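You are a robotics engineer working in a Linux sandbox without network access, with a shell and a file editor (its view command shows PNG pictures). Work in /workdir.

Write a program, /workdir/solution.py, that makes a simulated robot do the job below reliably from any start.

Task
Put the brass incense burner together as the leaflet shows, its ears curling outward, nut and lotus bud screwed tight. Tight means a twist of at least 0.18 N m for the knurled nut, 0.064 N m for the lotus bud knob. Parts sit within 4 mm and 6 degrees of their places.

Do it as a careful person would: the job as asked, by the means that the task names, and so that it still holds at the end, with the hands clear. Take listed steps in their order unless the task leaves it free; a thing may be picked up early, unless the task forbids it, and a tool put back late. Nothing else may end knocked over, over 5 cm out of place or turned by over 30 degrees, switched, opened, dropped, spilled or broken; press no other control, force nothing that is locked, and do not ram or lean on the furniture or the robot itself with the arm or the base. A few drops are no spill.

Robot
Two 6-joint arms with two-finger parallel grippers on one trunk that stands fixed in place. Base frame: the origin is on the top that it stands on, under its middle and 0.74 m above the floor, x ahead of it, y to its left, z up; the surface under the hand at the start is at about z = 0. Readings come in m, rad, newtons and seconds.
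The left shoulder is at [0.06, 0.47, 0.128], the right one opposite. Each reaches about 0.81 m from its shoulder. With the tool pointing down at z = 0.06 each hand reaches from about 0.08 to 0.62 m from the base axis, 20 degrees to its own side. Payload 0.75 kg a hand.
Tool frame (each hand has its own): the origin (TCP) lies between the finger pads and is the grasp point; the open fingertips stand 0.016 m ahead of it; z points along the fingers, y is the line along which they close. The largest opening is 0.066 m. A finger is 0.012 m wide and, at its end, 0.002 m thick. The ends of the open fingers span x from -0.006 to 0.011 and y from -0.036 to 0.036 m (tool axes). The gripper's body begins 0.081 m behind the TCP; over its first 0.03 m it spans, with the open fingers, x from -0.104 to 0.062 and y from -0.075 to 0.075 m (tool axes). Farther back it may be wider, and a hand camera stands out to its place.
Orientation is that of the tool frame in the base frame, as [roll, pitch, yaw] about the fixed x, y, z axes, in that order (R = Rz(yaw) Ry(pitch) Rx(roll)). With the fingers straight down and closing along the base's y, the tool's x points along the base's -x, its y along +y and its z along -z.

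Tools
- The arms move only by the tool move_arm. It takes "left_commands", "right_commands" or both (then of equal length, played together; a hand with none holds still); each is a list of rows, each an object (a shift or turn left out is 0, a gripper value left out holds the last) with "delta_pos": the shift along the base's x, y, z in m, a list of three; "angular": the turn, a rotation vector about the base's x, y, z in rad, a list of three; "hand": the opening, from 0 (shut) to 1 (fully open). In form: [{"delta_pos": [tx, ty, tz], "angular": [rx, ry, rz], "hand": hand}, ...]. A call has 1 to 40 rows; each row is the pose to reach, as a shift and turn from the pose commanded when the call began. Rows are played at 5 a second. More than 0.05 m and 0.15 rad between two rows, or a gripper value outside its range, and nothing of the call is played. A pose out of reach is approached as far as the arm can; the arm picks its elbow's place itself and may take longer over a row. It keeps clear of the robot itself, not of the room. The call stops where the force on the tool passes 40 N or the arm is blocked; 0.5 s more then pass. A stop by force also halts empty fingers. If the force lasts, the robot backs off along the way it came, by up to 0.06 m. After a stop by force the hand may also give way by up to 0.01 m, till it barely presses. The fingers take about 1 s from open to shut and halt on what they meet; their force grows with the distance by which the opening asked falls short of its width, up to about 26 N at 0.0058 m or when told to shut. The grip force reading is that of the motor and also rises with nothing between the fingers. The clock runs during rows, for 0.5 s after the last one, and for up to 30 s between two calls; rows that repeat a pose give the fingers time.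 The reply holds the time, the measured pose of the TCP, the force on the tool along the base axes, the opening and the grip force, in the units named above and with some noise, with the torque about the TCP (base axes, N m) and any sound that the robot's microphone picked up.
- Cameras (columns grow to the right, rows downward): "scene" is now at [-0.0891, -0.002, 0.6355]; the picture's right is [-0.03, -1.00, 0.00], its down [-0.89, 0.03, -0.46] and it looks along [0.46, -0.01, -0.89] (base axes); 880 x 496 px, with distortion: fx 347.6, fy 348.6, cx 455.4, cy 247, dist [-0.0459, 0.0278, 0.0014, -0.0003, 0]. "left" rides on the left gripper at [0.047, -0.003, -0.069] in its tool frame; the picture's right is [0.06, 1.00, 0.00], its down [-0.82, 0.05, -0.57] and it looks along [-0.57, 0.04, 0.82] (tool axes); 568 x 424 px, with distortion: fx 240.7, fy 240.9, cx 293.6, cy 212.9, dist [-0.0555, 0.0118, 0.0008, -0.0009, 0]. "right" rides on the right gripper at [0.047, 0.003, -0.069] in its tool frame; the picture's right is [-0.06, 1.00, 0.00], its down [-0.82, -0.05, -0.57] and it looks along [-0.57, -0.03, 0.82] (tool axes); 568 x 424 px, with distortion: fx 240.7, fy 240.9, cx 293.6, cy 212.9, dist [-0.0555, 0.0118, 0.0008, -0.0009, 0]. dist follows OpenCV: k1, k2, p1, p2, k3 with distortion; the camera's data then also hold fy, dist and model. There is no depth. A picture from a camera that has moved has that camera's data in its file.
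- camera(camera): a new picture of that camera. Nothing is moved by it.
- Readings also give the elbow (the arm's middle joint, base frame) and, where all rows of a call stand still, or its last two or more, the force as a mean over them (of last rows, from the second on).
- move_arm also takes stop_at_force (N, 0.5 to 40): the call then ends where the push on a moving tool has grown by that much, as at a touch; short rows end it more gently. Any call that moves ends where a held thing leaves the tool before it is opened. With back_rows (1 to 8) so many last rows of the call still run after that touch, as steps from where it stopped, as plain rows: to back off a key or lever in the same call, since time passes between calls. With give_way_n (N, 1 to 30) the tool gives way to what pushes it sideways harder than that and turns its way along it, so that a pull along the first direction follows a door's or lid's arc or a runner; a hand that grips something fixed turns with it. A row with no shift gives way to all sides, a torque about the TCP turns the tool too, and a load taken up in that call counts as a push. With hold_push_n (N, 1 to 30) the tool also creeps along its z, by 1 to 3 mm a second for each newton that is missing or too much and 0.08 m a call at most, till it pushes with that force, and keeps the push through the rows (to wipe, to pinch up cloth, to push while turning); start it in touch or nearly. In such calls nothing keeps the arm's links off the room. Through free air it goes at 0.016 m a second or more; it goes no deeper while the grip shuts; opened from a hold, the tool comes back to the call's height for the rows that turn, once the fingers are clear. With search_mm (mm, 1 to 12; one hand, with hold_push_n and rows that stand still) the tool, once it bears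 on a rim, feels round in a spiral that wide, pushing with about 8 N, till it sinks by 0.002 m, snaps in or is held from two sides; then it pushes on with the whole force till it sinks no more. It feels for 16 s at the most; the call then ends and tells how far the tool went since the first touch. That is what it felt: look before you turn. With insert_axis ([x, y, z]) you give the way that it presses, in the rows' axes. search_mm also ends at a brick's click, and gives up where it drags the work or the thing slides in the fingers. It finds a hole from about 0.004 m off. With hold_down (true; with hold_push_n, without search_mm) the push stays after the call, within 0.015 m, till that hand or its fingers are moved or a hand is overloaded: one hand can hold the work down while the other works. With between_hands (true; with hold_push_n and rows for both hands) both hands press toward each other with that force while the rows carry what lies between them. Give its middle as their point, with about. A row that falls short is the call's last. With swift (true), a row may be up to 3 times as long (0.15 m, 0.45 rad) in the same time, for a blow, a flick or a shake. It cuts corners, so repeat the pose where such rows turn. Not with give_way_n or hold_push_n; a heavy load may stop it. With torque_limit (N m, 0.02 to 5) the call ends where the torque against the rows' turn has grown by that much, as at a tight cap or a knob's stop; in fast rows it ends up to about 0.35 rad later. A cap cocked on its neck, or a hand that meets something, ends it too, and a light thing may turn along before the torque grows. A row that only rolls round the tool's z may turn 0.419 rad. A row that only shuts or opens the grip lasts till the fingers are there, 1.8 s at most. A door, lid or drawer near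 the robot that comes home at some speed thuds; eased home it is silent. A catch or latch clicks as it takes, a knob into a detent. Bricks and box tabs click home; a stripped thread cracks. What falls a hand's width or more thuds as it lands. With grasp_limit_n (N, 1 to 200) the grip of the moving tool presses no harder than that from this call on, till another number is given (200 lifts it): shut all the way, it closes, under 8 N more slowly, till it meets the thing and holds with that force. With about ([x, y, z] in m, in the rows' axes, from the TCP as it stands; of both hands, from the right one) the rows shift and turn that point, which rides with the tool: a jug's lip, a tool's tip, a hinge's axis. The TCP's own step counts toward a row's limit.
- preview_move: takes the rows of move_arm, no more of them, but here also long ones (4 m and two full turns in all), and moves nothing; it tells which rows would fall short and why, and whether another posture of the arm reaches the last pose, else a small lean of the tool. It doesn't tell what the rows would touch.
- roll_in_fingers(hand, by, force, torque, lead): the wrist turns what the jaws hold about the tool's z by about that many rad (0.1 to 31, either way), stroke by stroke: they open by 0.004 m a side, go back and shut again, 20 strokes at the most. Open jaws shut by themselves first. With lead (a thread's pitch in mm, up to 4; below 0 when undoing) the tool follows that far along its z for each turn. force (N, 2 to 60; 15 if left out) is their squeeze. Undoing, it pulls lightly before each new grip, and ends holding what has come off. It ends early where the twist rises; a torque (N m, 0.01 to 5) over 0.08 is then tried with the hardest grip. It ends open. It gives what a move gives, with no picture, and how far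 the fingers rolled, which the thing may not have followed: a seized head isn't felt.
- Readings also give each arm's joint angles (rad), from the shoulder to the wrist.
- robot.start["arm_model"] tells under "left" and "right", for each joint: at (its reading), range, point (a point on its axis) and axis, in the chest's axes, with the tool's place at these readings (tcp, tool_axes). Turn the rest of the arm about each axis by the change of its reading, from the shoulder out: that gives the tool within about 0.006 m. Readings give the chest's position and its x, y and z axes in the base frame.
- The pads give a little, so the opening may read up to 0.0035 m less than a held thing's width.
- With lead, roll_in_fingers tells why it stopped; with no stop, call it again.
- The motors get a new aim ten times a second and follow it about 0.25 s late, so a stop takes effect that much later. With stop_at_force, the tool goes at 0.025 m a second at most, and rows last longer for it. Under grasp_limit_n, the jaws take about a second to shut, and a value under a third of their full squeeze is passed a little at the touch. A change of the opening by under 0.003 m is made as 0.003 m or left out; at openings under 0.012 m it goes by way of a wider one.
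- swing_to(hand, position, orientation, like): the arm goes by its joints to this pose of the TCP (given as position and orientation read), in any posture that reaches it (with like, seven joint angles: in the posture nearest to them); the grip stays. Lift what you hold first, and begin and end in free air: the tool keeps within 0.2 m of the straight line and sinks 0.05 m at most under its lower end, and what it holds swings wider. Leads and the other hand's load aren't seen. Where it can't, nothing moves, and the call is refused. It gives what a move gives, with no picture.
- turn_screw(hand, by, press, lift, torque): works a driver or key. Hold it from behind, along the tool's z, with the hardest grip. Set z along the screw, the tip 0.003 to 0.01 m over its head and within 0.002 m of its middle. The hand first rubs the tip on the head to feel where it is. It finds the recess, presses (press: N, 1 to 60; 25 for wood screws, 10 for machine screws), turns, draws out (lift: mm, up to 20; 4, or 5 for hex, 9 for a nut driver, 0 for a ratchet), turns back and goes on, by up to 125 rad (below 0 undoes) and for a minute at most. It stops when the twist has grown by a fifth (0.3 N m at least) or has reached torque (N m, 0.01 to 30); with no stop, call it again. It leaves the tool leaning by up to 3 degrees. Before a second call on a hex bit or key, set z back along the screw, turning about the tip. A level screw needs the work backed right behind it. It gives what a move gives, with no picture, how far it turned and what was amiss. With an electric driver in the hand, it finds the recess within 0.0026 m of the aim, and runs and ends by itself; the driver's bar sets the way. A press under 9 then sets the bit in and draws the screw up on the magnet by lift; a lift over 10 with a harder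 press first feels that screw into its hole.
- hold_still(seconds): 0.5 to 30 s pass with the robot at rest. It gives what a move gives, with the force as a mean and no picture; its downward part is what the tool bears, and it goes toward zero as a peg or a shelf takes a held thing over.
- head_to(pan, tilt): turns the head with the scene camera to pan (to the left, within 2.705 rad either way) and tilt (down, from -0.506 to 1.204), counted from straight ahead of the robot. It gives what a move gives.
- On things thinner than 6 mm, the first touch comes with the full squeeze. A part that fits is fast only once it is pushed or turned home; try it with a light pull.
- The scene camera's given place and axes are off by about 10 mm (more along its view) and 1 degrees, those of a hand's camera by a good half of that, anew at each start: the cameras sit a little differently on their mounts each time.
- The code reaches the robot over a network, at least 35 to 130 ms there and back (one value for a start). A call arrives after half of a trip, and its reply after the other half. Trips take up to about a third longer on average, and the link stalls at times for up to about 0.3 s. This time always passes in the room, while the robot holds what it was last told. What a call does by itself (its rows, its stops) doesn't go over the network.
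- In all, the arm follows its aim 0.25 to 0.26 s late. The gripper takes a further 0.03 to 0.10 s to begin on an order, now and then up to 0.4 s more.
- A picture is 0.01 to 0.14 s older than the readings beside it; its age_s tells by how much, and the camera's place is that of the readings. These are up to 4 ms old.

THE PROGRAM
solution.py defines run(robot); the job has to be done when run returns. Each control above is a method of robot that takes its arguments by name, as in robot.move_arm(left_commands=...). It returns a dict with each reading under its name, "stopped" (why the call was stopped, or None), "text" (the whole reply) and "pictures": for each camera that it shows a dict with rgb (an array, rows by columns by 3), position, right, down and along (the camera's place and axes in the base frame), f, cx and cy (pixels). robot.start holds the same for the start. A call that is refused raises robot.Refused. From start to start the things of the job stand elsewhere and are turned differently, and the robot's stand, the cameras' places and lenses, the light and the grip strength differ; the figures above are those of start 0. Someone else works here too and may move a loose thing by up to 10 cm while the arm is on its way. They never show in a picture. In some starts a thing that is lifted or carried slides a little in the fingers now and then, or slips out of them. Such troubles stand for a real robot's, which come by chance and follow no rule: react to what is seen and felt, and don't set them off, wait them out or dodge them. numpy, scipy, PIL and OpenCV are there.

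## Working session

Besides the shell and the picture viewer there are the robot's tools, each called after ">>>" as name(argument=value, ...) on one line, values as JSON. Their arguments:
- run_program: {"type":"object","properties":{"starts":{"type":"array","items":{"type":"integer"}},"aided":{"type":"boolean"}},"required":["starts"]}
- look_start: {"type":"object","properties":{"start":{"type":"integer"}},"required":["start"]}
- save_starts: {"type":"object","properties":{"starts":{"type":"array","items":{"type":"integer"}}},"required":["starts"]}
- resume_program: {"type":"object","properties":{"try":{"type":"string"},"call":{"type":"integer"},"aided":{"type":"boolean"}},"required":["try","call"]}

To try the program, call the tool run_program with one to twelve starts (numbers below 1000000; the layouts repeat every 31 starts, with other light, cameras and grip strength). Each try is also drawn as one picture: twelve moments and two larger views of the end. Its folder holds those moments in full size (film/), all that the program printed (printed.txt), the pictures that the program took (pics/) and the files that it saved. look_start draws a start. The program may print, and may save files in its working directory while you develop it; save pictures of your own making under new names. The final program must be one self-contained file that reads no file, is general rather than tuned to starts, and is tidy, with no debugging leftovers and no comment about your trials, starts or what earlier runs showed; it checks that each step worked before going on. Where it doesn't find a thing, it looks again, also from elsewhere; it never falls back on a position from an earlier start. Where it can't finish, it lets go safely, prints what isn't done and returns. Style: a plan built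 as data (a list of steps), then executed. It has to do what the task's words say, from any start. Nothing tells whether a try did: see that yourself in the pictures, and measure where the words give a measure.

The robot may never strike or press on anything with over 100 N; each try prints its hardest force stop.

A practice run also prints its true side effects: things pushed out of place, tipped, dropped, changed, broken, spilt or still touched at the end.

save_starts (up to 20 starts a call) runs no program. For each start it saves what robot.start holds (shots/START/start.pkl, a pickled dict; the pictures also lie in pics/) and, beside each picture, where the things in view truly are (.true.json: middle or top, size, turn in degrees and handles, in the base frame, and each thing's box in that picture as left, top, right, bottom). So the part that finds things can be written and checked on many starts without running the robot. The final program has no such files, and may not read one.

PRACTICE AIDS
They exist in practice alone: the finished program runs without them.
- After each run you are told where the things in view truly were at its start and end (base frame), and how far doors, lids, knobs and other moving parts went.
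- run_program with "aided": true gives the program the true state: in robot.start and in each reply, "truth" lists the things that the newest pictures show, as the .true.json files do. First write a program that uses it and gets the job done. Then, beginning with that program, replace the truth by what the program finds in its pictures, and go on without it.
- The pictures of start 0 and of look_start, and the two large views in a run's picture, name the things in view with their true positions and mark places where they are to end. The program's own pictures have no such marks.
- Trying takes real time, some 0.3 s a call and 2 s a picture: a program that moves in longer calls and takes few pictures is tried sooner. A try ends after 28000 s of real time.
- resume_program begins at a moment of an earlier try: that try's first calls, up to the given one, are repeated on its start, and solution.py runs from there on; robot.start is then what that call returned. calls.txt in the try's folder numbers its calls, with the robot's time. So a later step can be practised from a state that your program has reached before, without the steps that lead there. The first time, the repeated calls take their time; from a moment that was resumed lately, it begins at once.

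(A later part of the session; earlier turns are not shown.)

```bash
cd /workdir; cat src/j_world.py
```

```text
# ---------------------------------------------------------------- seeing where things are

LARGE_TO_SMALL = ("foot", "bowl", "stand", "neck", "lid", "cup", "stem", "nut", "bud")
GOOD_FIT, SURE_FIT = 0.25, 0.35
PARKING = {"left": np.array([0.28, 0.42, 0.24]), "right": np.array([0.28, -0.42, 0.24])}


class World:
    """The arms and the things, and the looking that keeps track of them."""

    def __init__(self, robot):
        self.robot, self.belief = robot, Belief()
        self.arms = [Arm(robot, side, self.belief) for side in ARM_BASES]
        self.things = {name: Thing(self.belief, name) for name in (*LARGE_TO_SMALL, "first ear", "second ear")}
        for name, local in zip(("first ear", "second ear"), IN_STAND):
            self.things[name].put(self.things["stand"], local, spread([0.6, 0.6, 0.3], 1.5))
        self.head, self.working_arm = robot.start["head pan, tilt"], self.arms[0]
        self.look_alikes = [self.things["nut"], self.things["bud"]]
        self.scene_mount, self.leaflet, self.missing = None, np.zeros((0, 4)), []

    def known(self):
        return [thing for thing in self.things.values() if thing.root.local is not None]

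    def columns(self, things):
        return [column for thing in things for column in columns_of(thing.solid)]

    def obstacles(self, *without):
        """Columns for all that stands on the table: those of everything else, and those of the burner."""
        things = [thing for thing in self.known() if thing not in without and not thing.grip]
        burner = [thing for thing in things if thing.root.name == "foot"]
        loose = [thing for thing in things if thing not in burner]
        return [*ROBOT_COLUMNS, *self.leaflet, *self.columns(loose)], self.columns(burner)

    def planner(self, thing):
        return Planner(self.arms, thing, *self.obstacles(thing))

    def other(self, arm):
        return self.arms[arm is self.arms[0]]

    def in_way_of(self, arm):
        loose, burner = self.obstacles()
        return loose + burner + ([] if self.is_parked(self.other(arm)) else arm_columns(self.other(arm)))

    def travel(self, arm, goal, opening=None):
        arm.follow(route(arm, goal, opening or arm.width, self.in_way_of(arm)), opening)

    def is_parked(self, arm):
        return np.linalg.norm(arm.frame[:3, 3] - PARKING[arm.side]) < 0.05

    def park(self, arm):
        spot = PARKING[arm.side]
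        if not self.is_parked(arm):
            keep = arm.load and shifted(arm.frame, spot - arm.frame[:3, 3])
            self.travel(arm, keep if keep is not None and np.isfinite(posture_cost(arm.backward(keep))) else tool_at(spot, 0))

    # ------------------------------------------------------------ close looks

    def calibrate(self, arm):
        """Finds how the hand's camera sits, from where it sees its own fingers."""
        view = arm.view("robot")
        fit = Fit(view, FingerOutline(arm.width), arm.frame, spread(6, 0.5)).run()
        if fit.quality > 0.3:
            departure, noise = fit.evidence()
            point = arm.frame[:3, 3]
            self.belief.update(arm.slope(point) - arm.camera.slope(point), departure, noise + spread(0.4, 0.5))
        return fit.quality > 0.3

    def neighbours(self, thing, riders=False):
        near = [other.solid for other in self.known() if other is not thing and not (riders and other.root is thing)
                and (other.grip or np.linalg.norm((other.middle - thing.middle)[:2]) < 0.11)]
        return sum(near[1:], near[0]) if near else None

    def sight_line(self, arm, thing):
        """How all errors show in the thing's pose as this hand's camera sees it."""
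        return thing.slope(thing.middle) - arm.camera.slope(thing.middle)

    def fit(self, arm, view, thing):
        """Fits a thing where it is expected; one that is held and fits badly may have swung round between the pads."""
        loose, others = thing.own_slope(thing.middle), self.neighbours(thing)
        covariance = 1.5 * self.belief.doubt(self.sight_line(arm, thing)) + loose @ thing.freedom @ loose.T + spread(1, 1)
        fit = Fit(view, thing.shape, thing.frame, covariance, others).run()
        if thing.grip and fit.quality < SURE_FIT:
            swings = [turned(thing.local, [0, angle, 0], 7 * MM * UP) for angle in np.radians([-40, -26, -13, 13, 26, 40])]
            swung = max((Fit(view, thing.shape, thing.ground @ local, covariance, others).run(4) for local in swings),
                        key=lambda other: other.merit)
            if swung.quality > max(SURE_FIT, fit.quality + 0.12):
                thing.put(thing.parent, inverse(thing.ground) @ swung.expected, thing.freedom)
                return swung
        return fit

    def evidence(self, thing, fit):
        """A fit's departure and its noise; the model's own faults show most in distance, and in a small part's tilt."""
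        departure, noise = fit.evidence()
        sight = np.r_[thing.middle - fit.view.eye, 0, 0, 0]
        size = np.linalg.norm(thing.shape.corners - thing.shape.middle, axis=1).max()
        return departure, noise + spread(0.25, 0.04 / size) + thing.kind.haze ** 2 * np.outer(sight, sight)

    def learn(self, arm, thing, fit):
        """Takes in a fit; one that surprises means that the thing has moved, or that the fit is wrong."""
        slope = self.sight_line(arm, thing)
        departure, noise = self.evidence(thing, fit)
        surprise = self.belief.surprise(slope, departure, noise)
        if surprise > 20:
            carried_off = not thing.grip and np.linalg.norm(fit.departure(fit.frame)[:3]) > 0.015
            if carried_off or fit.quality < SURE_FIT:
                return False
            self.belief.loosen(thing.slot, thing.freedom * min(surprise / 60, 1))
            if not thing.grip:
                arm.unsettle(0.9)
        self.belief.update(slope, departure, noise)
        return True

    def look(self, arm, *things, stuff="parts"):
        """Fits these things in a new picture of the hand's camera. Returns those that were seen."""
        view, seen = arm.view(stuff), []
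        for thing in things:
            left, right = (fingers(hand.width).at(hand.frame) for hand in self.arms)
            view.frame, view.screen = arm.camera.frame, left + right
            fit = self.fit(arm, view, thing)
            if fit.quality > GOOD_FIT and fit.count > 25 and self.learn(arm, thing, fit):
                seen.append(thing)
        return seen

    def lose(self, thing):
        """Notes a thing as one to look for, and returns the trouble to raise."""
        if thing not in self.missing:
            self.missing.append(thing)
        return Trouble(f"the {thing.name} is not where it was")

    def see(self, arm, *things):
        seen = self.look(arm, *things)
        for thing in things:
            if thing not in seen:
                raise self.lose(thing.root)

    def shows(self, arm, tool, things):
        """How many edge points of these things the hand's camera would see from a pose."""
        view = View(self.robot.start["pictures"][arm.side], tool @ arm.camera.local)
        screen = fingers(arm.width).at(tool)
        screen = screen + arm.load.shape.at(tool @ arm.load.local) if arm.load else screen
        points = np.concatenate([thing.solid.edges(view.eye, 5 * MM)[0] for thing in things])
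        return (view.is_open(view.pixels(points)) * (screen.last_hit(points, unit(view.eye - points)) < 0)).sum()

    def go_to_see(self, point, arms=None):
        """Brings a hand over a point on the table, and returns its arm."""
        tools = np.array([tool_at(point, yaw, pitch) @ pose([-0.03, 0, -0.085])
                          for yaw in np.arange(12) * np.pi / 6 for pitch in (-0.3, 0, 0.3, 0.6)])
        loose, burner = self.obstacles()
        costs = []
        for arm in arms or self.arms:
            postures = arm.backward(tools)
            room = arm_clearance(arm, postures, FULL_OPENING, loose + burner)
            costs.append(posture_cost(postures) + tight_cost(room - 0.015) + 100 * bool(arm.load))
        if not np.isfinite(costs).any():
            raise Trouble("no hand gets there to look")
        k, best = np.unravel_index(np.argmin(costs), np.shape(costs))
        arm = self.take_turn((arms or self.arms)[k])
        self.travel(arm, tools[best], None if arm.load else FULL_OPENING)
        return arm

    def post_watcher(self, worker, frame):
        """Brings the free hand to where its camera sees a place from the side, across the frame's x. Returns its arm."""
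        arm = self.other(worker)
        yaw, distance, slant, askance = (grid.ravel() for grid in np.meshgrid(
            np.arange(24) * np.pi / 12, (0.19, 0.22, 0.25, 0.28), (0.45, 0.6), (-0.4, 0, 0.4)))
        sights = (about(2, yaw) @ about(1, slant))[:, :, 0]
        axes = about(2, yaw + askance) @ about(1, np.pi / 2 + slant + 0.22)
        tools = pose(frame[:3, 3] - sights * distance[:, None] - axes @ arm.mount[:3, 3], axes)
        postures = arm.backward(tools)
        costs = (posture_cost(postures) + tight_cost(arm_clearance(arm, postures, FULL_OPENING, self.in_way_of(arm)) - 0.01)
                 + 8 * (sights @ frame[:3, 0]) ** 2 + 25 * distance + slant + abs(askance))
        if arm.load or not np.isfinite(costs).any():
            return None
        self.travel(arm, tools[costs.argmin()], FULL_OPENING)
        return arm

    def take_turn(self, arm):
        """Only one arm works over the table at a time."""
        self.park(self.other(arm))
        self.working_arm = arm
        return arm

    def inspect(self, thing):
        """Tells from close by which way a small part lies, and whether it is that part or its look-alike."""
        arm = self.go_to_see(thing.middle)
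        view, middle, fits = arm.view(), thing.middle, []
        covariance = 1.5 * self.belief.doubt(self.sight_line(arm, thing)) + spread([5, 5, 1], [1, 1, 25])
        alike = self.look_alikes if thing in self.look_alikes else [thing]
        for other in alike:
            for rest in other.kind.rests + other.kind.fallen:
                for yaw in other.kind.yaws(rest, 4):
                    frame = pose(rotation=about(2, yaw + heading(thing.frame @ pose(rotation=about(2, np.pi / 2))))) @ rest
                    frame = shifted(frame, (middle - place(frame, other.shape.middle)) * [1, 1, 0])
                    fit = Fit(view, other.shape, frame, covariance, self.neighbours(thing))
                    fits.append((fit.run(4, np.radians([-30, 0, 30])), other, frame))
        fit, other, frame = max(fits, key=lambda found: found[0].merit)
        if fit.quality < GOOD_FIT:
            raise self.lose(thing)
        if other is not thing:
            thing.lay(other.frame, 5, 30)
        frame = turned(frame, fit.departure(fit.frame)[5] * UP, place(frame, other.shape.middle))
        other.lay(frame, 5, 10)
        other.inspected = True
        if len(alike) > 1:
            self.look_alikes = []
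        fit.expected = frame
        self.learn(arm, other, fit)

    # ------------------------------------------------------------ surveys of the table

    def scene_view(self, pan=0.0):
        """A picture of the head's camera, whose place is corrected by the robot's own base plates."""
        if pan:
            self.robot.head_to(pan=self.head[0] + pan, tilt=min(self.head[1], 1.2))
        picture = self.robot.camera(camera="scene")["pictures"]["scene"]
        if pan:
            self.robot.head_to(pan=self.head[0], tilt=min(self.head[1], 1.2))
        frame = camera_pose(picture)
        if self.scene_mount is None:
            others = sum((TURRET.at(base) for base in ARM_BASES.values()), Shape(box(-60, 0, 60, 61, 62)))
            fit = Fit(View(picture, stuff="robot"), LANDMARKS, np.eye(4), spread([10, 10, 16], 0.9), others).run()
            self.scene_mount = inverse(frame) @ inverse(fit.frame) @ frame
        return View(picture, frame @ self.scene_mount)

    def viewpoints(self):
        for arm in self.arms:
            self.park(arm)
        for pan in (0, 0.5, -0.5):
            yield self.scene_view(pan)
        for x, y in ((0.3, 0.1), (0.3, -0.1), (0.12, 0.2), (0.12, -0.2), (0.35, 0.3), (0.35, -0.3)):
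            yield self.go_to_see(np.array([x, y, 0.17])).view()

    def note_leaflet(self, middle, back, half):
        along = np.outer(np.linspace(-half + 0.02, half - 0.02, 9), [-back[1], back[0]])
        self.leaflet = [(*point, radius, top) for behind, radius, top in ((0.035, 0.04, 0.13), (0.09, 0.065, 0.27))
                        for point in middle + behind * back + along]

    def note_gone(self, survey):
        """A thing has gone where the bare table shows in its place."""
        for thing in self.known():
            if thing.parent is None and survey.bare_share(thing.shape, thing.frame) > 0.75:
                self.lose(thing)

    def take_stock(self):
        self.note_gone(Survey(self.scene_view()))
        self.find()

    def find(self):
        """Looks over the table, from one place after another, until all that is missing is found."""
        for view in self.viewpoints() if self.missing else ():
            survey = Survey(view)
            if survey.leaflet and not len(self.leaflet):
                self.note_leaflet(*survey.leaflet)
            for thing in self.known():
                if thing.root not in self.missing:
                    survey.explain(thing.shape, thing.frame)
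            self.missing = [thing for thing in self.missing if not self.pick_out(survey, thing)]
            if not self.missing:
                return
        if self.missing:
            raise Trouble(f"the {self.missing[0].name} is not to be seen")

    def pick_out(self, survey, thing):
        riders = [other for other in self.things.values() if other is not thing and other.root is thing]
        if thing.local is None:
            thing.local, first = np.eye(4), True
        else:
            first = False
        shape = sum((other.shape.at(inverse(thing.frame) @ other.frame) for other in riders), thing.shape)
        kind = KINDS["bowl"] if self.things["bowl"] in riders else thing.kind
        rests = thing.kind.rests[:1] if first or riders else thing.kind.rests + thing.kind.fallen
        found = [match for rest in rests for match in survey.candidates(shape, rest, kind.yaws(rest, 16 if kind.round else 48))]
        score, frame = max(found, key=lambda match: match[0], default=(0, None))
        if score < 0.6:
            thing.local = None if first else thing.local
            return False
        survey.explain(shape, frame)
        if riders and not first and (frame[:3, 0] @ thing.frame[:3, 0]) < 0:
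            frame = frame @ HALF_TURN
        if not first and np.linalg.norm(place(frame, thing.shape.middle) - thing.middle) < 0.01:
            # It has not moved, so the fault lay with the hand that missed it.
            self.working_arm.unsettle(0.8, first=0)
        thing.lay(frame, 4, 10)
        thing.inspected = len(thing.kind.rests) == len(rests) == 1 or bool(riders)
        return True
```

```bash
cd /workdir; cat src/k_work.py src/l_main.py
```

```text
# ---------------------------------------------------------------- doing the work

PECKS = [np.zeros(3)] * 2 + [about(2, 2.4 * k) @ [0.75 * MM * np.sqrt(k), 0, 0] for k in range(1, 16)]
THREAD_PITCH = 1.2 * MM
SCREW_OPENING = 0.038


@dataclass
class Step:
    """A part goes on a support: where, how deep it slides in (mm), with what play, and what shows the place.
    A threaded part also has the length of its thread (mm), the twist that makes it tight, and the push (N)
    that keeps its support from turning along. A flat part, which its own hand sees edge on, is watched by the other."""
    part: str
    support: str = ""
    seats: tuple = ()
    depth: float = 0.0
    play: float = 0.0
    marks: tuple = ()
    thread: float = 0.0
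    torque: float = 0.0
    push: int = 0
    watched: bool = False

    @property
    def lift(self):
        return (self.depth + 25) * MM


class Work(World):
    """The skills: choosing the site, taking, setting down, fitting and screwing."""

    def begin(self, _):
        for arm in self.arms:
            arm.restate()
            self.calibrate(arm)
            self.park(arm)
            self.calibrate(arm)
        self.missing = [self.things[name] for name in LARGE_TO_SMALL]
        self.find()
        for arm in self.arms:
            self.take_bearings(arm)

    def take_bearings(self, arm):
        """Learns an arm's errors from a look at the larger things that stand on its side of the table."""
        large = [self.things[name] for name in LARGE_TO_SMALL[:-2]]
        ahead = np.array([0.25, arm.shoulder[1] / 4, 0])
        large.sort(key=lambda thing: np.linalg.norm(thing.middle - ahead))
        self.go_to_see((ahead + large[0].middle + large[1].middle) / 3 * [1, 1, 0] + 0.1 * UP, [arm])
        self.look(arm, *large[:4])

    # ------------------------------------------------------------ where to build

    def ear_costs(self, bowls):
        """For each pose of the bowl, how hard it is to bring the ears from their stand to both sockets."""
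        ear = self.things["first ear"]
        planner = Planner(self.arms, ear, self.obstacles(ear)[0], [])
        costs = planner.direct_costs((bowls[:, None] @ np.array(IN_BOWL)).reshape(-1, 4, 4), 0.045)
        return np.minimum(costs, 15).reshape(-1, 2).sum(1)

    def sites(self):
        """Poses that the foot can be slid to, the present one first, and how hard the work would be at each."""
        foot, bud = self.things["foot"], self.things["bud"]
        loose, here = self.obstacles(foot)[0], foot.frame[:3, 3]
        rays = here + about(2, np.arange(24) * np.pi / 12)[:, None, :, 0] * np.arange(0.02, 0.31, 0.02)[:, None]
        room = np.minimum.accumulate(room_at(rays.reshape(-1, 3), loose).reshape(24, -1), 1) - 0.06
        spots = np.r_[here[None], rays[room > 0.012]]
        bowls = pose(spots + ON_ROD)[:, None] @ pose(rotation=about(2, np.arange(6) * np.pi / 6))
        costs = self.ear_costs(bowls.reshape(-1, 4, 4)).reshape(len(spots), -1).min(1)
        tops = Planner(self.arms, bud, loose, []).options(pose(spots + 0.18 * UP), 0.03, upright=True)
        costs += 4 * np.minimum(cheapest(tops.state, tops.cost, len(spots)), 10)
        costs += 100 * np.maximum(0.13 - room_at(spots, [column for column in loose if column[3] > 0.2]), 0)
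        for name in ("lid", "cup", "neck", "stand"):
            costs += 30 * np.maximum(0.16 - np.linalg.norm((spots - self.things[name].middle)[:, :2], axis=1), 0)
        costs[1:] += tight_cost(room[room > 0.012]) + HOP_COST + 10 * np.linalg.norm(spots[1:] - here, axis=1)
        return pose(spots, foot.frame[:3, :3]), costs

    def set_out(self, _):
        """Slides the foot, which is too heavy to lift, to where the hands can do all the work."""
        foot = self.things["foot"]
        for _ in range(3):
            sites, costs = self.sites()
            planner, better = self.planner(foot), np.argsort(costs)[:min((costs < costs[0]).sum(), 20)]
            moves = [(planner.slide(sites[k]), costs[k]) for k in better]
            move, cost = min(moves, key=lambda pair: pair[0].cost + pair[1], default=(None, np.inf))
            if move is None or move.cost + cost > costs[0]:
                return
            if any(arm.load for arm in self.arms):
                self.empty_hands()
            else:
                self.slide(foot, move)

    def slide(self, thing, move):
        arm, shift = move.arm, (move.end - move.start)[:3, 3]
        self.close_on(thing, move)
        start = arm.frame
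        try:
            arm.line(shifted(start, shift), 0.008, free=False)
        finally:
            thing.lay(shifted(thing.frame, (arm.frame - start)[:3, 3] * [1, 1, 0]), 3, 10)
        arm.ease()
        arm.open_to(move.grip.opening)
        arm.line(shifted(arm.frame, 0.06 * UP), 0.01, free=False)
        self.see(arm, thing)

    def waiting_places(self, thing):
        """Where a small part may wait: standing if it can, and near the arm that will screw it on."""
        frames, costs = self.planner(thing).rests()
        shoulder = min((arm.shoulder for arm in self.arms), key=lambda at: np.linalg.norm(at - self.things["foot"].middle))
        reach = np.linalg.norm((frames[:, :3, 3] - shoulder)[:, :2], axis=1)
        return frames, costs + 2 * HOP_COST * (frames[:, 2, 2] < 0.9) + 1.5 * HOP_COST * ramp(reach, 0.48, 0.54)

    def clear_away(self, step):
        """A small part that lies close to the foot is moved off while the hand can still get at it."""
        thing = self.things[step.part]
        if thing.grip or np.linalg.norm((thing.middle - self.things["foot"].middle)[:2]) < ELBOW_ROOM - 0.02:
            self.carry(thing, lambda: self.waiting_places(thing), lambda move: self.set_down(thing, move.end))

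    # ------------------------------------------------------------ taking and setting down

    def carry(self, thing, goals, finish, **manner):
        """Brings a thing to one of the goals, by way of the table where it has to change grips."""
        for _ in range(5):
            if not thing.grip:
                self.take_stock()
                if not thing.inspected:
                    self.inspect(thing)
                self.take(thing, self.planner(thing).choose(*goals(), **manner))
            move = self.planner(thing).choose(*goals(), **manner)
            if move.final:
                return finish(move)
            self.set_down(thing, move.end)
        raise Trouble(f"the {thing.name} does not get to its place")

    def reach_for(self, arm, thing, held, opening, marks):
        """Brings the open hand down round a thing by sight. The marks are what has to stay in view."""
        self.take_turn(arm)
        hovers = [backed_off(thing.frame @ held, distance) for distance in (0.06, 0.05, BACK_OFF)]
        self.travel(arm, next((tool for tool in hovers if within_limits(arm.backward(tool))), hovers[-1]), opening)
        self.see(arm, *marks)
        for distance in (0.035, 0.018):
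            arm.settle(backed_off(thing.frame @ held, distance), 2.5 * MM)
            self.see(arm, marks[-1])
        arm.settle(thing.frame @ held, 1.5 * MM, 0.008)
        self.look(arm, marks[-1])
        if gap(arm.frame, thing.frame @ held)[0] > 2 * MM:
            arm.settle(thing.frame @ held, 1.5 * MM, 0.008)

    def close_on(self, thing, move):
        """Grips a thing where it is. Returns the tool's pose in the thing's frame."""
        arm, grip = move.arm, move.grip
        held = inverse(thing.frame) @ move.start @ grip.frame
        thing.failed.append((arm, thing.frame @ held))
        self.reach_for(arm, thing, held, grip.opening, [thing.parent, thing] if thing.parent else [thing])
        arm.open_to(0, grasp_limit_n=200)
        if not -0.005 < arm.width - grip.width < 0.004 or arm.width < 0.3 * grip.width:
            arm.open_to(grip.opening)
            raise self.lose(thing)
        return held

    def take(self, thing, move):
        arm, holder = move.arm, thing.parent
        self.attach(arm, thing, move.grip, self.close_on(thing, move))
        if holder is self.things["stand"]:
            self.draw_out(arm, thing, holder)
        else:
            arm.line(shifted(arm.frame, 0.035 * UP), 0.008, free=False)
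        arm.unsettle(0.5)
        self.check_load(arm)

    def draw_out(self, arm, ear, stand):
        """Leans an ear inward while lifting it: leaning outward it wedges in the light stand and takes that along."""
        start, tenon, axis = arm.frame, place(ear.frame, 10 * MM * UP), ear.frame[:3, 1]
        for lean in (0.05, 0.09, 0.13, 0.16):
            tool = turned(start, -lean * axis, tenon)
            arm.line(tool, 0.008, free=False)
            arm.line(shifted(tool, 0.033 * UP), 0.004, free=False)
            view = arm.view()
            stays, rides = (Fit(view, stand.shape, frame, spread(4, 3), ear.solid).run(4).quality
                            for frame in (stand.frame, arm.frame @ inverse(tool) @ stand.frame))
            if rides < max(stays, GOOD_FIT):
                return
        arm.line(start, 0.008, free=False)
        self.let_go(arm)
        ear.put(stand, inverse(stand.frame) @ ear.frame, ear.freedom)
        raise Trouble(f"the {ear.name} sticks in its stand")

    def attach(self, arm, thing, grip, held):
        """The closing fingers centre the thing and square it up; along the pads it stays as it was."""
        nominal, actual = inverse(held), inverse(arm.frame) @ thing.frame
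        local = turned(nominal, turn_vector(actual[:3, :3] @ nominal[:3, :3].T) * [0, 1, 0], np.zeros(3))
        local = shifted(local, (place(actual, held[:3, 3]) - place(local, held[:3, 3])) * [1, 0, 1])
        thing.put(arm, local, spread([1.2, 0.4, 1.2], [1.5, 2, 1.5]))
        thing.grip, arm.load = Grip(inverse(local), arm.width, grip.opening, 0), thing

    def has_slipped_out(self, arm):
        return arm.width < arm.load.grip.width - max(0.25 * arm.load.grip.width, 1.5 * MM)

    def check_load(self, arm, *marks):
        """Makes sure that the thing is still in the hand, and sees how it sits there. Returns the marks seen."""
        thing = arm.load
        if self.has_slipped_out(arm):
            raise Trouble(f"the {thing.name} has slipped out")
        seen = self.look(arm, thing, *marks)
        thing.grip.frame = inverse(thing.local)
        return [mark for mark in marks if mark in seen]

    def detach(self, arm):
        thing, frame = arm.load, arm.load.frame
        thing.grip = arm.load = None
        thing.lay(frame, 3, 5)
        return thing

    def lower(self, arm, aim, height, lowest, firm=(0, 0)):
        """Lowers the load stride by stride till it is borne or has reached the lowest height; between the two
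        firm heights it is pushed on through some friction. Returns the height reached."""
        level = height
        while height > lowest + 0.1 * MM:
            before, sliding = level, firm[0] < level < firm[1]
            height = max(height - (0.007 if sliding else 0.0035), lowest)
            arm.line(shifted(aim, height * UP), 0.003, free=False)
            level = (arm.frame - aim)[2, 3]
            lag, push = (0.011, 26) if firm[0] < level < firm[1] else (0.003, 16)
            if level > height + lag or arm.reply[arm.side + "_wrist_force"][2] > push and before - level < 0.002:
                break
        return level

    def let_go(self, arm):
        opening = arm.load.grip.opening
        arm.ease()
        arm.open_to(min(arm.width + 0.008, opening))
        arm.open_to(opening)
        self.detach(arm)

    def withdraw(self, arm):
        arm.line(backed_off(arm.frame), 0.01, free=False)
        arm.unsettle(0.7)

    def set_down(self, thing, frame):
        arm = thing.parent
        self.travel(arm, shifted(frame, 0.035 * UP) @ inverse(thing.local))
        self.check_load(arm)
        aim = frame @ inverse(thing.local)
        arm.settle(shifted(aim, 0.012 * UP), 3 * MM)
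        self.lower(arm, aim, 0.012, -0.016)
        self.let_go(arm)
        thing.lay(shifted(frame, (thing.frame - frame)[:3, 3] * [1, 1, 0]), 3, 4)
        self.withdraw(arm)
        self.see(arm, thing)
        thing.failed.clear()

    def empty_hands(self):
        for arm in self.arms:
            if arm.load:
                planner = self.planner(arm.load)
                self.take_turn(arm)
                self.set_down(arm.load, planner.choose(*planner.rests()).end)

    # ------------------------------------------------------------ fitting a part

    def seats(self, step):
        """The poses that the part may end in, and what speaks against each."""
        support, part = self.things[step.support], self.things[step.part]
        frames = support.frame @ np.array(step.seats)
        if step.part == "bowl":
            return frames, self.ear_costs(frames)
        if part.kind is KINDS["ear"]:
            taken = [min(np.linalg.norm(other.frame[:3, 3] - frame[:3, 3]) for other in self.known() if other is not part) < 0.01
                     for frame in frames]
            near = np.linalg.norm(frames[:, :3, 3] - self.things["stand"].middle, axis=1)
            return frames, np.where(taken, np.inf, 50 * (near.max() - near))
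        return frames, np.zeros(len(frames))

    def put_on(self, step):
        thing = self.things[step.part]
        if not thing.seated:
            self.carry(thing, lambda: self.seats(step), lambda move: self.fit_in(step, move),
                       lift=step.lift, on_burner=True, upright=bool(step.thread))

    def put_on_bare_foot(self, step):
        """The foot can be slid only while it is bare, so this is the last time to see to its place."""
        if not self.things[step.part].seated:
            self.set_out(step)
        self.put_on(step)

    def vantage(self, arm, hover, marks):
        """A pose beside the hovering one from which the load hides the marks least."""
        offsets = [about(2, angle) @ [radius, 0, 0.3 * radius + 0.006] for radius in (0.03, 0.06, 0.09) for angle in np.arange(8) * np.pi / 4]
        tools = shifted(hover, np.array([0 * UP, *offsets]))
        loose, burner = self.obstacles()
        postures = arm.backward(tools)
        room = np.minimum(arm_clearance(arm, postures, arm.width, loose + burner),
                          clearance(place(tools @ arm.load.local, arm.load.shape.corners), loose + burner))
        shown = np.array([self.shows(arm, tool, marks) for tool in tools])
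        costs = (0.2 * (posture_cost(postures) + tight_cost(room + 0.005)) - 6 * np.sqrt(shown / (shown.max() + 1))
                 + 20 * np.linalg.norm((tools - hover)[:, :3, 3], axis=1))
        return tools[costs.argmin()]

    def feel_tip(self, arm, support, aim):
        """Rests a threaded part's rim on the tip of its screw: that tells how deep in the hand it sits."""
        thing, beside = arm.load, shifted(aim, 6.5 * MM * aim[:3, 1])
        arm.settle(shifted(beside, 0.008 * UP), 1.5 * MM)
        height = self.lower(arm, beside, 0.008, -0.012)
        if abs(height) < 0.007:
            self.belief.loosen(thing.slot, spread([0.5, 0, 1.5], 0))
            slope = thing.slope(thing.frame[:3, 3]) - support.slope(thing.frame[:3, 3])
            self.belief.update(slope[2:3], np.array([-height]), np.eye(1) * (0.4 * MM) ** 2)
        arm.line(shifted(arm.frame, 0.008 * UP), 0.004, free=False)

    def fit_in(self, step, move):
        thing, support, arm = self.things[step.part], self.things[step.support], move.arm
        marks, depth = [self.things[name] for name in step.marks], step.depth * MM
        seat = inverse(support.frame) @ move.end
        home = (step.thread + min(0.6 * (step.depth - step.thread), 5)) * MM

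        def aim(height=0.0):
            return shifted(support.frame @ seat, height * UP) @ inverse(thing.local)

        def check():
            """Looks at part and place. Returns how far the part is from its seat."""
            if watcher and not self.has_slipped_out(arm):
                self.belief.loosen(thing.slot, spread([1.5, 0, 1.5], [0, 2.5, 0]))
                self.look(arm, *marks)
                self.look(watcher, *marks, thing, stuff="brass")
            else:
                self.check_load(arm, *marks)
            return gap(thing.frame, support.frame @ seat)[0]

        self.travel(arm, self.vantage(arm, aim(step.lift), marks))
        if not self.check_load(arm, *marks):
            raise self.lose(support.root)
        over = aim(depth + 0.015)
        arm.line(shifted(over, max((arm.frame - over)[2, 3], 0) * UP))
        arm.settle(over, 2 * MM)
        watcher = step.watched and self.post_watcher(arm, shifted(support.frame @ seat, depth * UP))
        check()
        if step.thread:
            self.feel_tip(arm, support, aim(depth))
        for offset in PECKS:
            arm.settle(shifted(aim(depth + 0.005), offset), 0.7 * MM)
            check()
            target = shifted(aim(), offset)
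            if gap(arm.frame, shifted(target, (depth + 0.005) * UP))[0] > 1.5 * MM:
                arm.settle(shifted(target, (depth + 0.005) * UP), 0.7 * MM)
            height = self.lower(arm, target, depth + 0.005, (step.thread - 6) * MM, (home, depth - 0.004))
            if height < home and (not watcher or check() < home + MM):
                break
            arm.line(shifted(arm.frame, (depth + 0.005 - height) * UP), 0.005, free=False)
        else:
            raise Trouble(f"the {thing.name} does not go in")
        if step.thread:
            self.detach(arm)
            thing.put(support, shifted(seat, step.thread * MM * UP), spread([0.2, 0.2, 1], [0.3, 0.3, 0]))
            thing.seated = True
            self.stroke(arm, step, self.sweep(arm)[1], 3)
            return
        self.let_go(arm)
        thing.put(support, seat, spread([step.play, step.play, 0.3], [0.4, 0.4, 3]))
        thing.seated = True
        self.withdraw(arm)
        self.look(watcher or arm, *marks, thing, stuff="brass" if watcher else "parts")
        self.take_turn(arm)

    # ------------------------------------------------------------ screwing

    def sweep(self, arm):
        """The wrist angles between which the hand can turn freely where it is."""
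        angles = np.arange(-2.7, 2.71, 0.15)
        postures = arm.posture + np.outer(angles - arm.posture[5], np.eye(6)[5])
        blocked = angles[arm_clearance(arm, postures, SCREW_OPENING, *self.obstacles()) < 0.008]
        return (max(blocked[blocked < arm.posture[5] - 0.15] + 0.15, default=-2.7),
                min(blocked[blocked > arm.posture[5] + 0.15] - 0.15, default=2.7))

    def stroke(self, arm, step, to, push, row=0.4, limit=None):
        """Presses on a gripped part, turns it along its thread and lets go. Tells whether it met the torque limit."""
        thing, start, width = self.things[step.part], arm.reading[5], arm.width
        pressing = {"hold_push_n": push} if push else {}
        if push:
            arm.send([arm.command] * (2 + push), **pressing)
        arm.twist(to, row, torque_limit=limit or 0.04 + 0.4 * step.torque, **pressing)
        met = "torque" in (arm.reply["stopped"] or "") and abs(arm.width - width) < 1.8 * MM
        thing.local = shifted(thing.local, -THREAD_PITCH * UP * (arm.reading[5] - start) / (2 * np.pi))
        arm.restate()
        arm.open_to(SCREW_OPENING)
        return met

    def regrip(self, arm, step, angle, squeeze):
        """Turns the open hand back, looks, and takes the part again. Returns how far it still stands out."""
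        thing, marks = self.things[step.part], [self.things[name] for name in step.marks]
        arm.twist(angle)
        self.belief.loosen(thing.root.slot, spread([1, 1, 0], [0, 0, 5]))
        self.belief.loosen(thing.slot, spread([0, 0, 0.7], 0))
        self.look(arm, *marks, thing)
        tool = thing.parent.frame @ pose(thing.local[:3, 3]) @ thing.kind.grips[0].frame
        tool = tool @ pose(rotation=about(2, heading(inverse(tool) @ arm.frame)))
        if np.linalg.norm((arm.frame - tool)[:3, 3] * [1, 1, 0.4]) > 1.2 * MM:
            arm.settle(tool, 1.2 * MM)
            arm.ease()
        arm.open_to(0, grasp_limit_n=squeeze)
        if abs(arm.width - thing.kind.grips[0].width) > 0.005:
            thing.seated = False
            raise self.lose(thing)
        return (thing.local - step.seats[0])[2, 3]

    def hand_on(self, step):
        """The arm whose open hand is round a threaded part; one is brought there if need be."""
        thing = self.things[step.part]
        for arm in self.arms:
            if np.linalg.norm(arm.frame[:3, 3] - thing.middle) < 0.025:
                return arm
        planner = self.planner(thing)
        ways = planner.options(thing.frame[None], on_burner=True, upright=True)
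        if not len(ways.cost):
            raise Trouble(f"no hand gets at the {thing.name}")
        arm, grip = planner.holds[ways.hold[ways.cost.argmin()]]
        held = inverse(thing.frame) @ ways.frame[ways.cost.argmin()] @ grip.frame
        self.reach_for(arm, thing, held, SCREW_OPENING, [self.things[step.marks[0]]])
        return arm

    def screw(self, step):
        """Puts a part on its thread, runs it down with long strokes and tightens it."""
        self.put_on(step)
        arm = self.hand_on(step)
        low, high = self.sweep(arm)
        push, squeeze = (3, 200) if step.push > 3 else (0, 16)
        spare = 2
        for _ in range(24):
            gap_left = self.regrip(arm, step, low, squeeze)
            met = self.stroke(arm, step, high, push)
            spare -= gap_left < 0.7 * MM
            if met and gap_left < 2.5 * MM or spare < 0:
                if self.tighten(arm, step, max(low, min(high - 0.9, -0.5))):
                    return self.withdraw(arm)
                spare = 1
        raise Trouble(f"the {step.part} does not get tight")

    def tighten(self, arm, step, angle):
        """Twists with the hardest grip, pressing so that what lies below holds still, till the twist is met twice."""
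        met = 0
        for share in (1, 1, 0.85, 0.7, 0.7):
            self.regrip(arm, step, angle, 200)
            met += self.stroke(arm, step, angle + 0.8, step.push, 0.025, share * (1.5 * step.torque + 0.05))
            if met == 2:
                return True
        return False

    # ------------------------------------------------------------ when something goes wrong

    def back_out(self):
        """Frees both hands, upward, and notes what they have lost."""
        for arm in self.arms:
            arm.ease()
            if arm.load and self.has_slipped_out(arm):
                self.lose(self.detach(arm))
            if not arm.load:
                arm.open_to(max(arm.width, SCREW_OPENING))
            if not self.is_parked(arm):
                rises = [shifted(arm.frame, rise * UP) for rise in (0.07, 0.05, 0.03, 0)]
                arm.line(next((tool for tool in rises if within_limits(arm.backward(tool))), arm.frame), 0.01, free=False)
            arm.restate()

    def perform(self, action, step):
        """Does one step, and after a mishap gets its bearings and tries again."""
        trouble = None
        for _ in range(6):
            try:
                if trouble:
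                    self.back_out()
                    self.find()
                return action(self, step)
            except (Trouble, self.robot.Refused) as reason:
                trouble = reason
        raise Trouble(str(trouble))

    def finish(self, _):
        """Puts down whatever is still held, and takes both hands away."""
        self.back_out()
        self.empty_hands()
        for arm in self.arms:
            self.park(arm)

# ---------------------------------------------------------------- the plan

def above(height, yaws=(0,)):
    return [pose(height * MM * UP, about(2, yaw)) for yaw in yaws]


ON_ROD = 60 * MM * UP
IN_BOWL = [side @ pose([SOCKET_RADIUS * MM, 0, 19 * MM]) for side in (np.eye(4), HALF_TURN)]
PLAN = [
    (Work.begin, Step("parts")),
    (Work.set_out, Step("foot")),
    (Work.put_on_bare_foot, Step("stem", "foot", above(24), 56, 1.5, ("foot",))),
    (Work.clear_away, Step("nut")),
    (Work.clear_away, Step("bud")),
    (Work.put_on, Step("bowl", "foot", above(60, np.arange(12) * np.pi / 12), 20, 0.4, ("foot", "stem"))),
    (Work.screw, Step("nut", "foot", above(63.5), 16.5, 0.3, ("bowl",), thread=8.5, torque=0.18, push=3)),
    (Work.put_on, Step("first ear", "bowl", IN_BOWL, 20.6, 0.5, ("bowl",), watched=True)),
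    (Work.put_on, Step("second ear", "bowl", IN_BOWL, 20.6, 0.5, ("bowl",), watched=True)),
    (Work.put_on, Step("neck", "bowl", above(49.6), 6.4, 1.2, ("bowl",))),
    (Work.put_on, Step("cup", "neck", above(6), 22, 1.0, ("neck",))),
    (Work.put_on, Step("lid", "neck", above(10.5), 31.5, 1.2, ("neck", "cup"))),
    (Work.screw, Step("bud", "lid", above(61.6), 11.4, 0.3, ("lid",), thread=7, torque=0.064, push=9)),
]


def run(robot):
    work = Work(robot)
    for done, (action, step) in enumerate(PLAN):
        try:
            work.perform(action, step)
        except Trouble as reason:
            left = [step.part for _, step in PLAN[done:] if step.support]
            print(f"Stopped: {reason}. Not done: {', '.join(left)}.")
            break
    else:
        print("The burner is put together, with nut and bud tight.")
    try:
        work.perform(Work.finish, None)
    except Trouble as reason:
        print(f"The hands are not clear: {reason}.")
```

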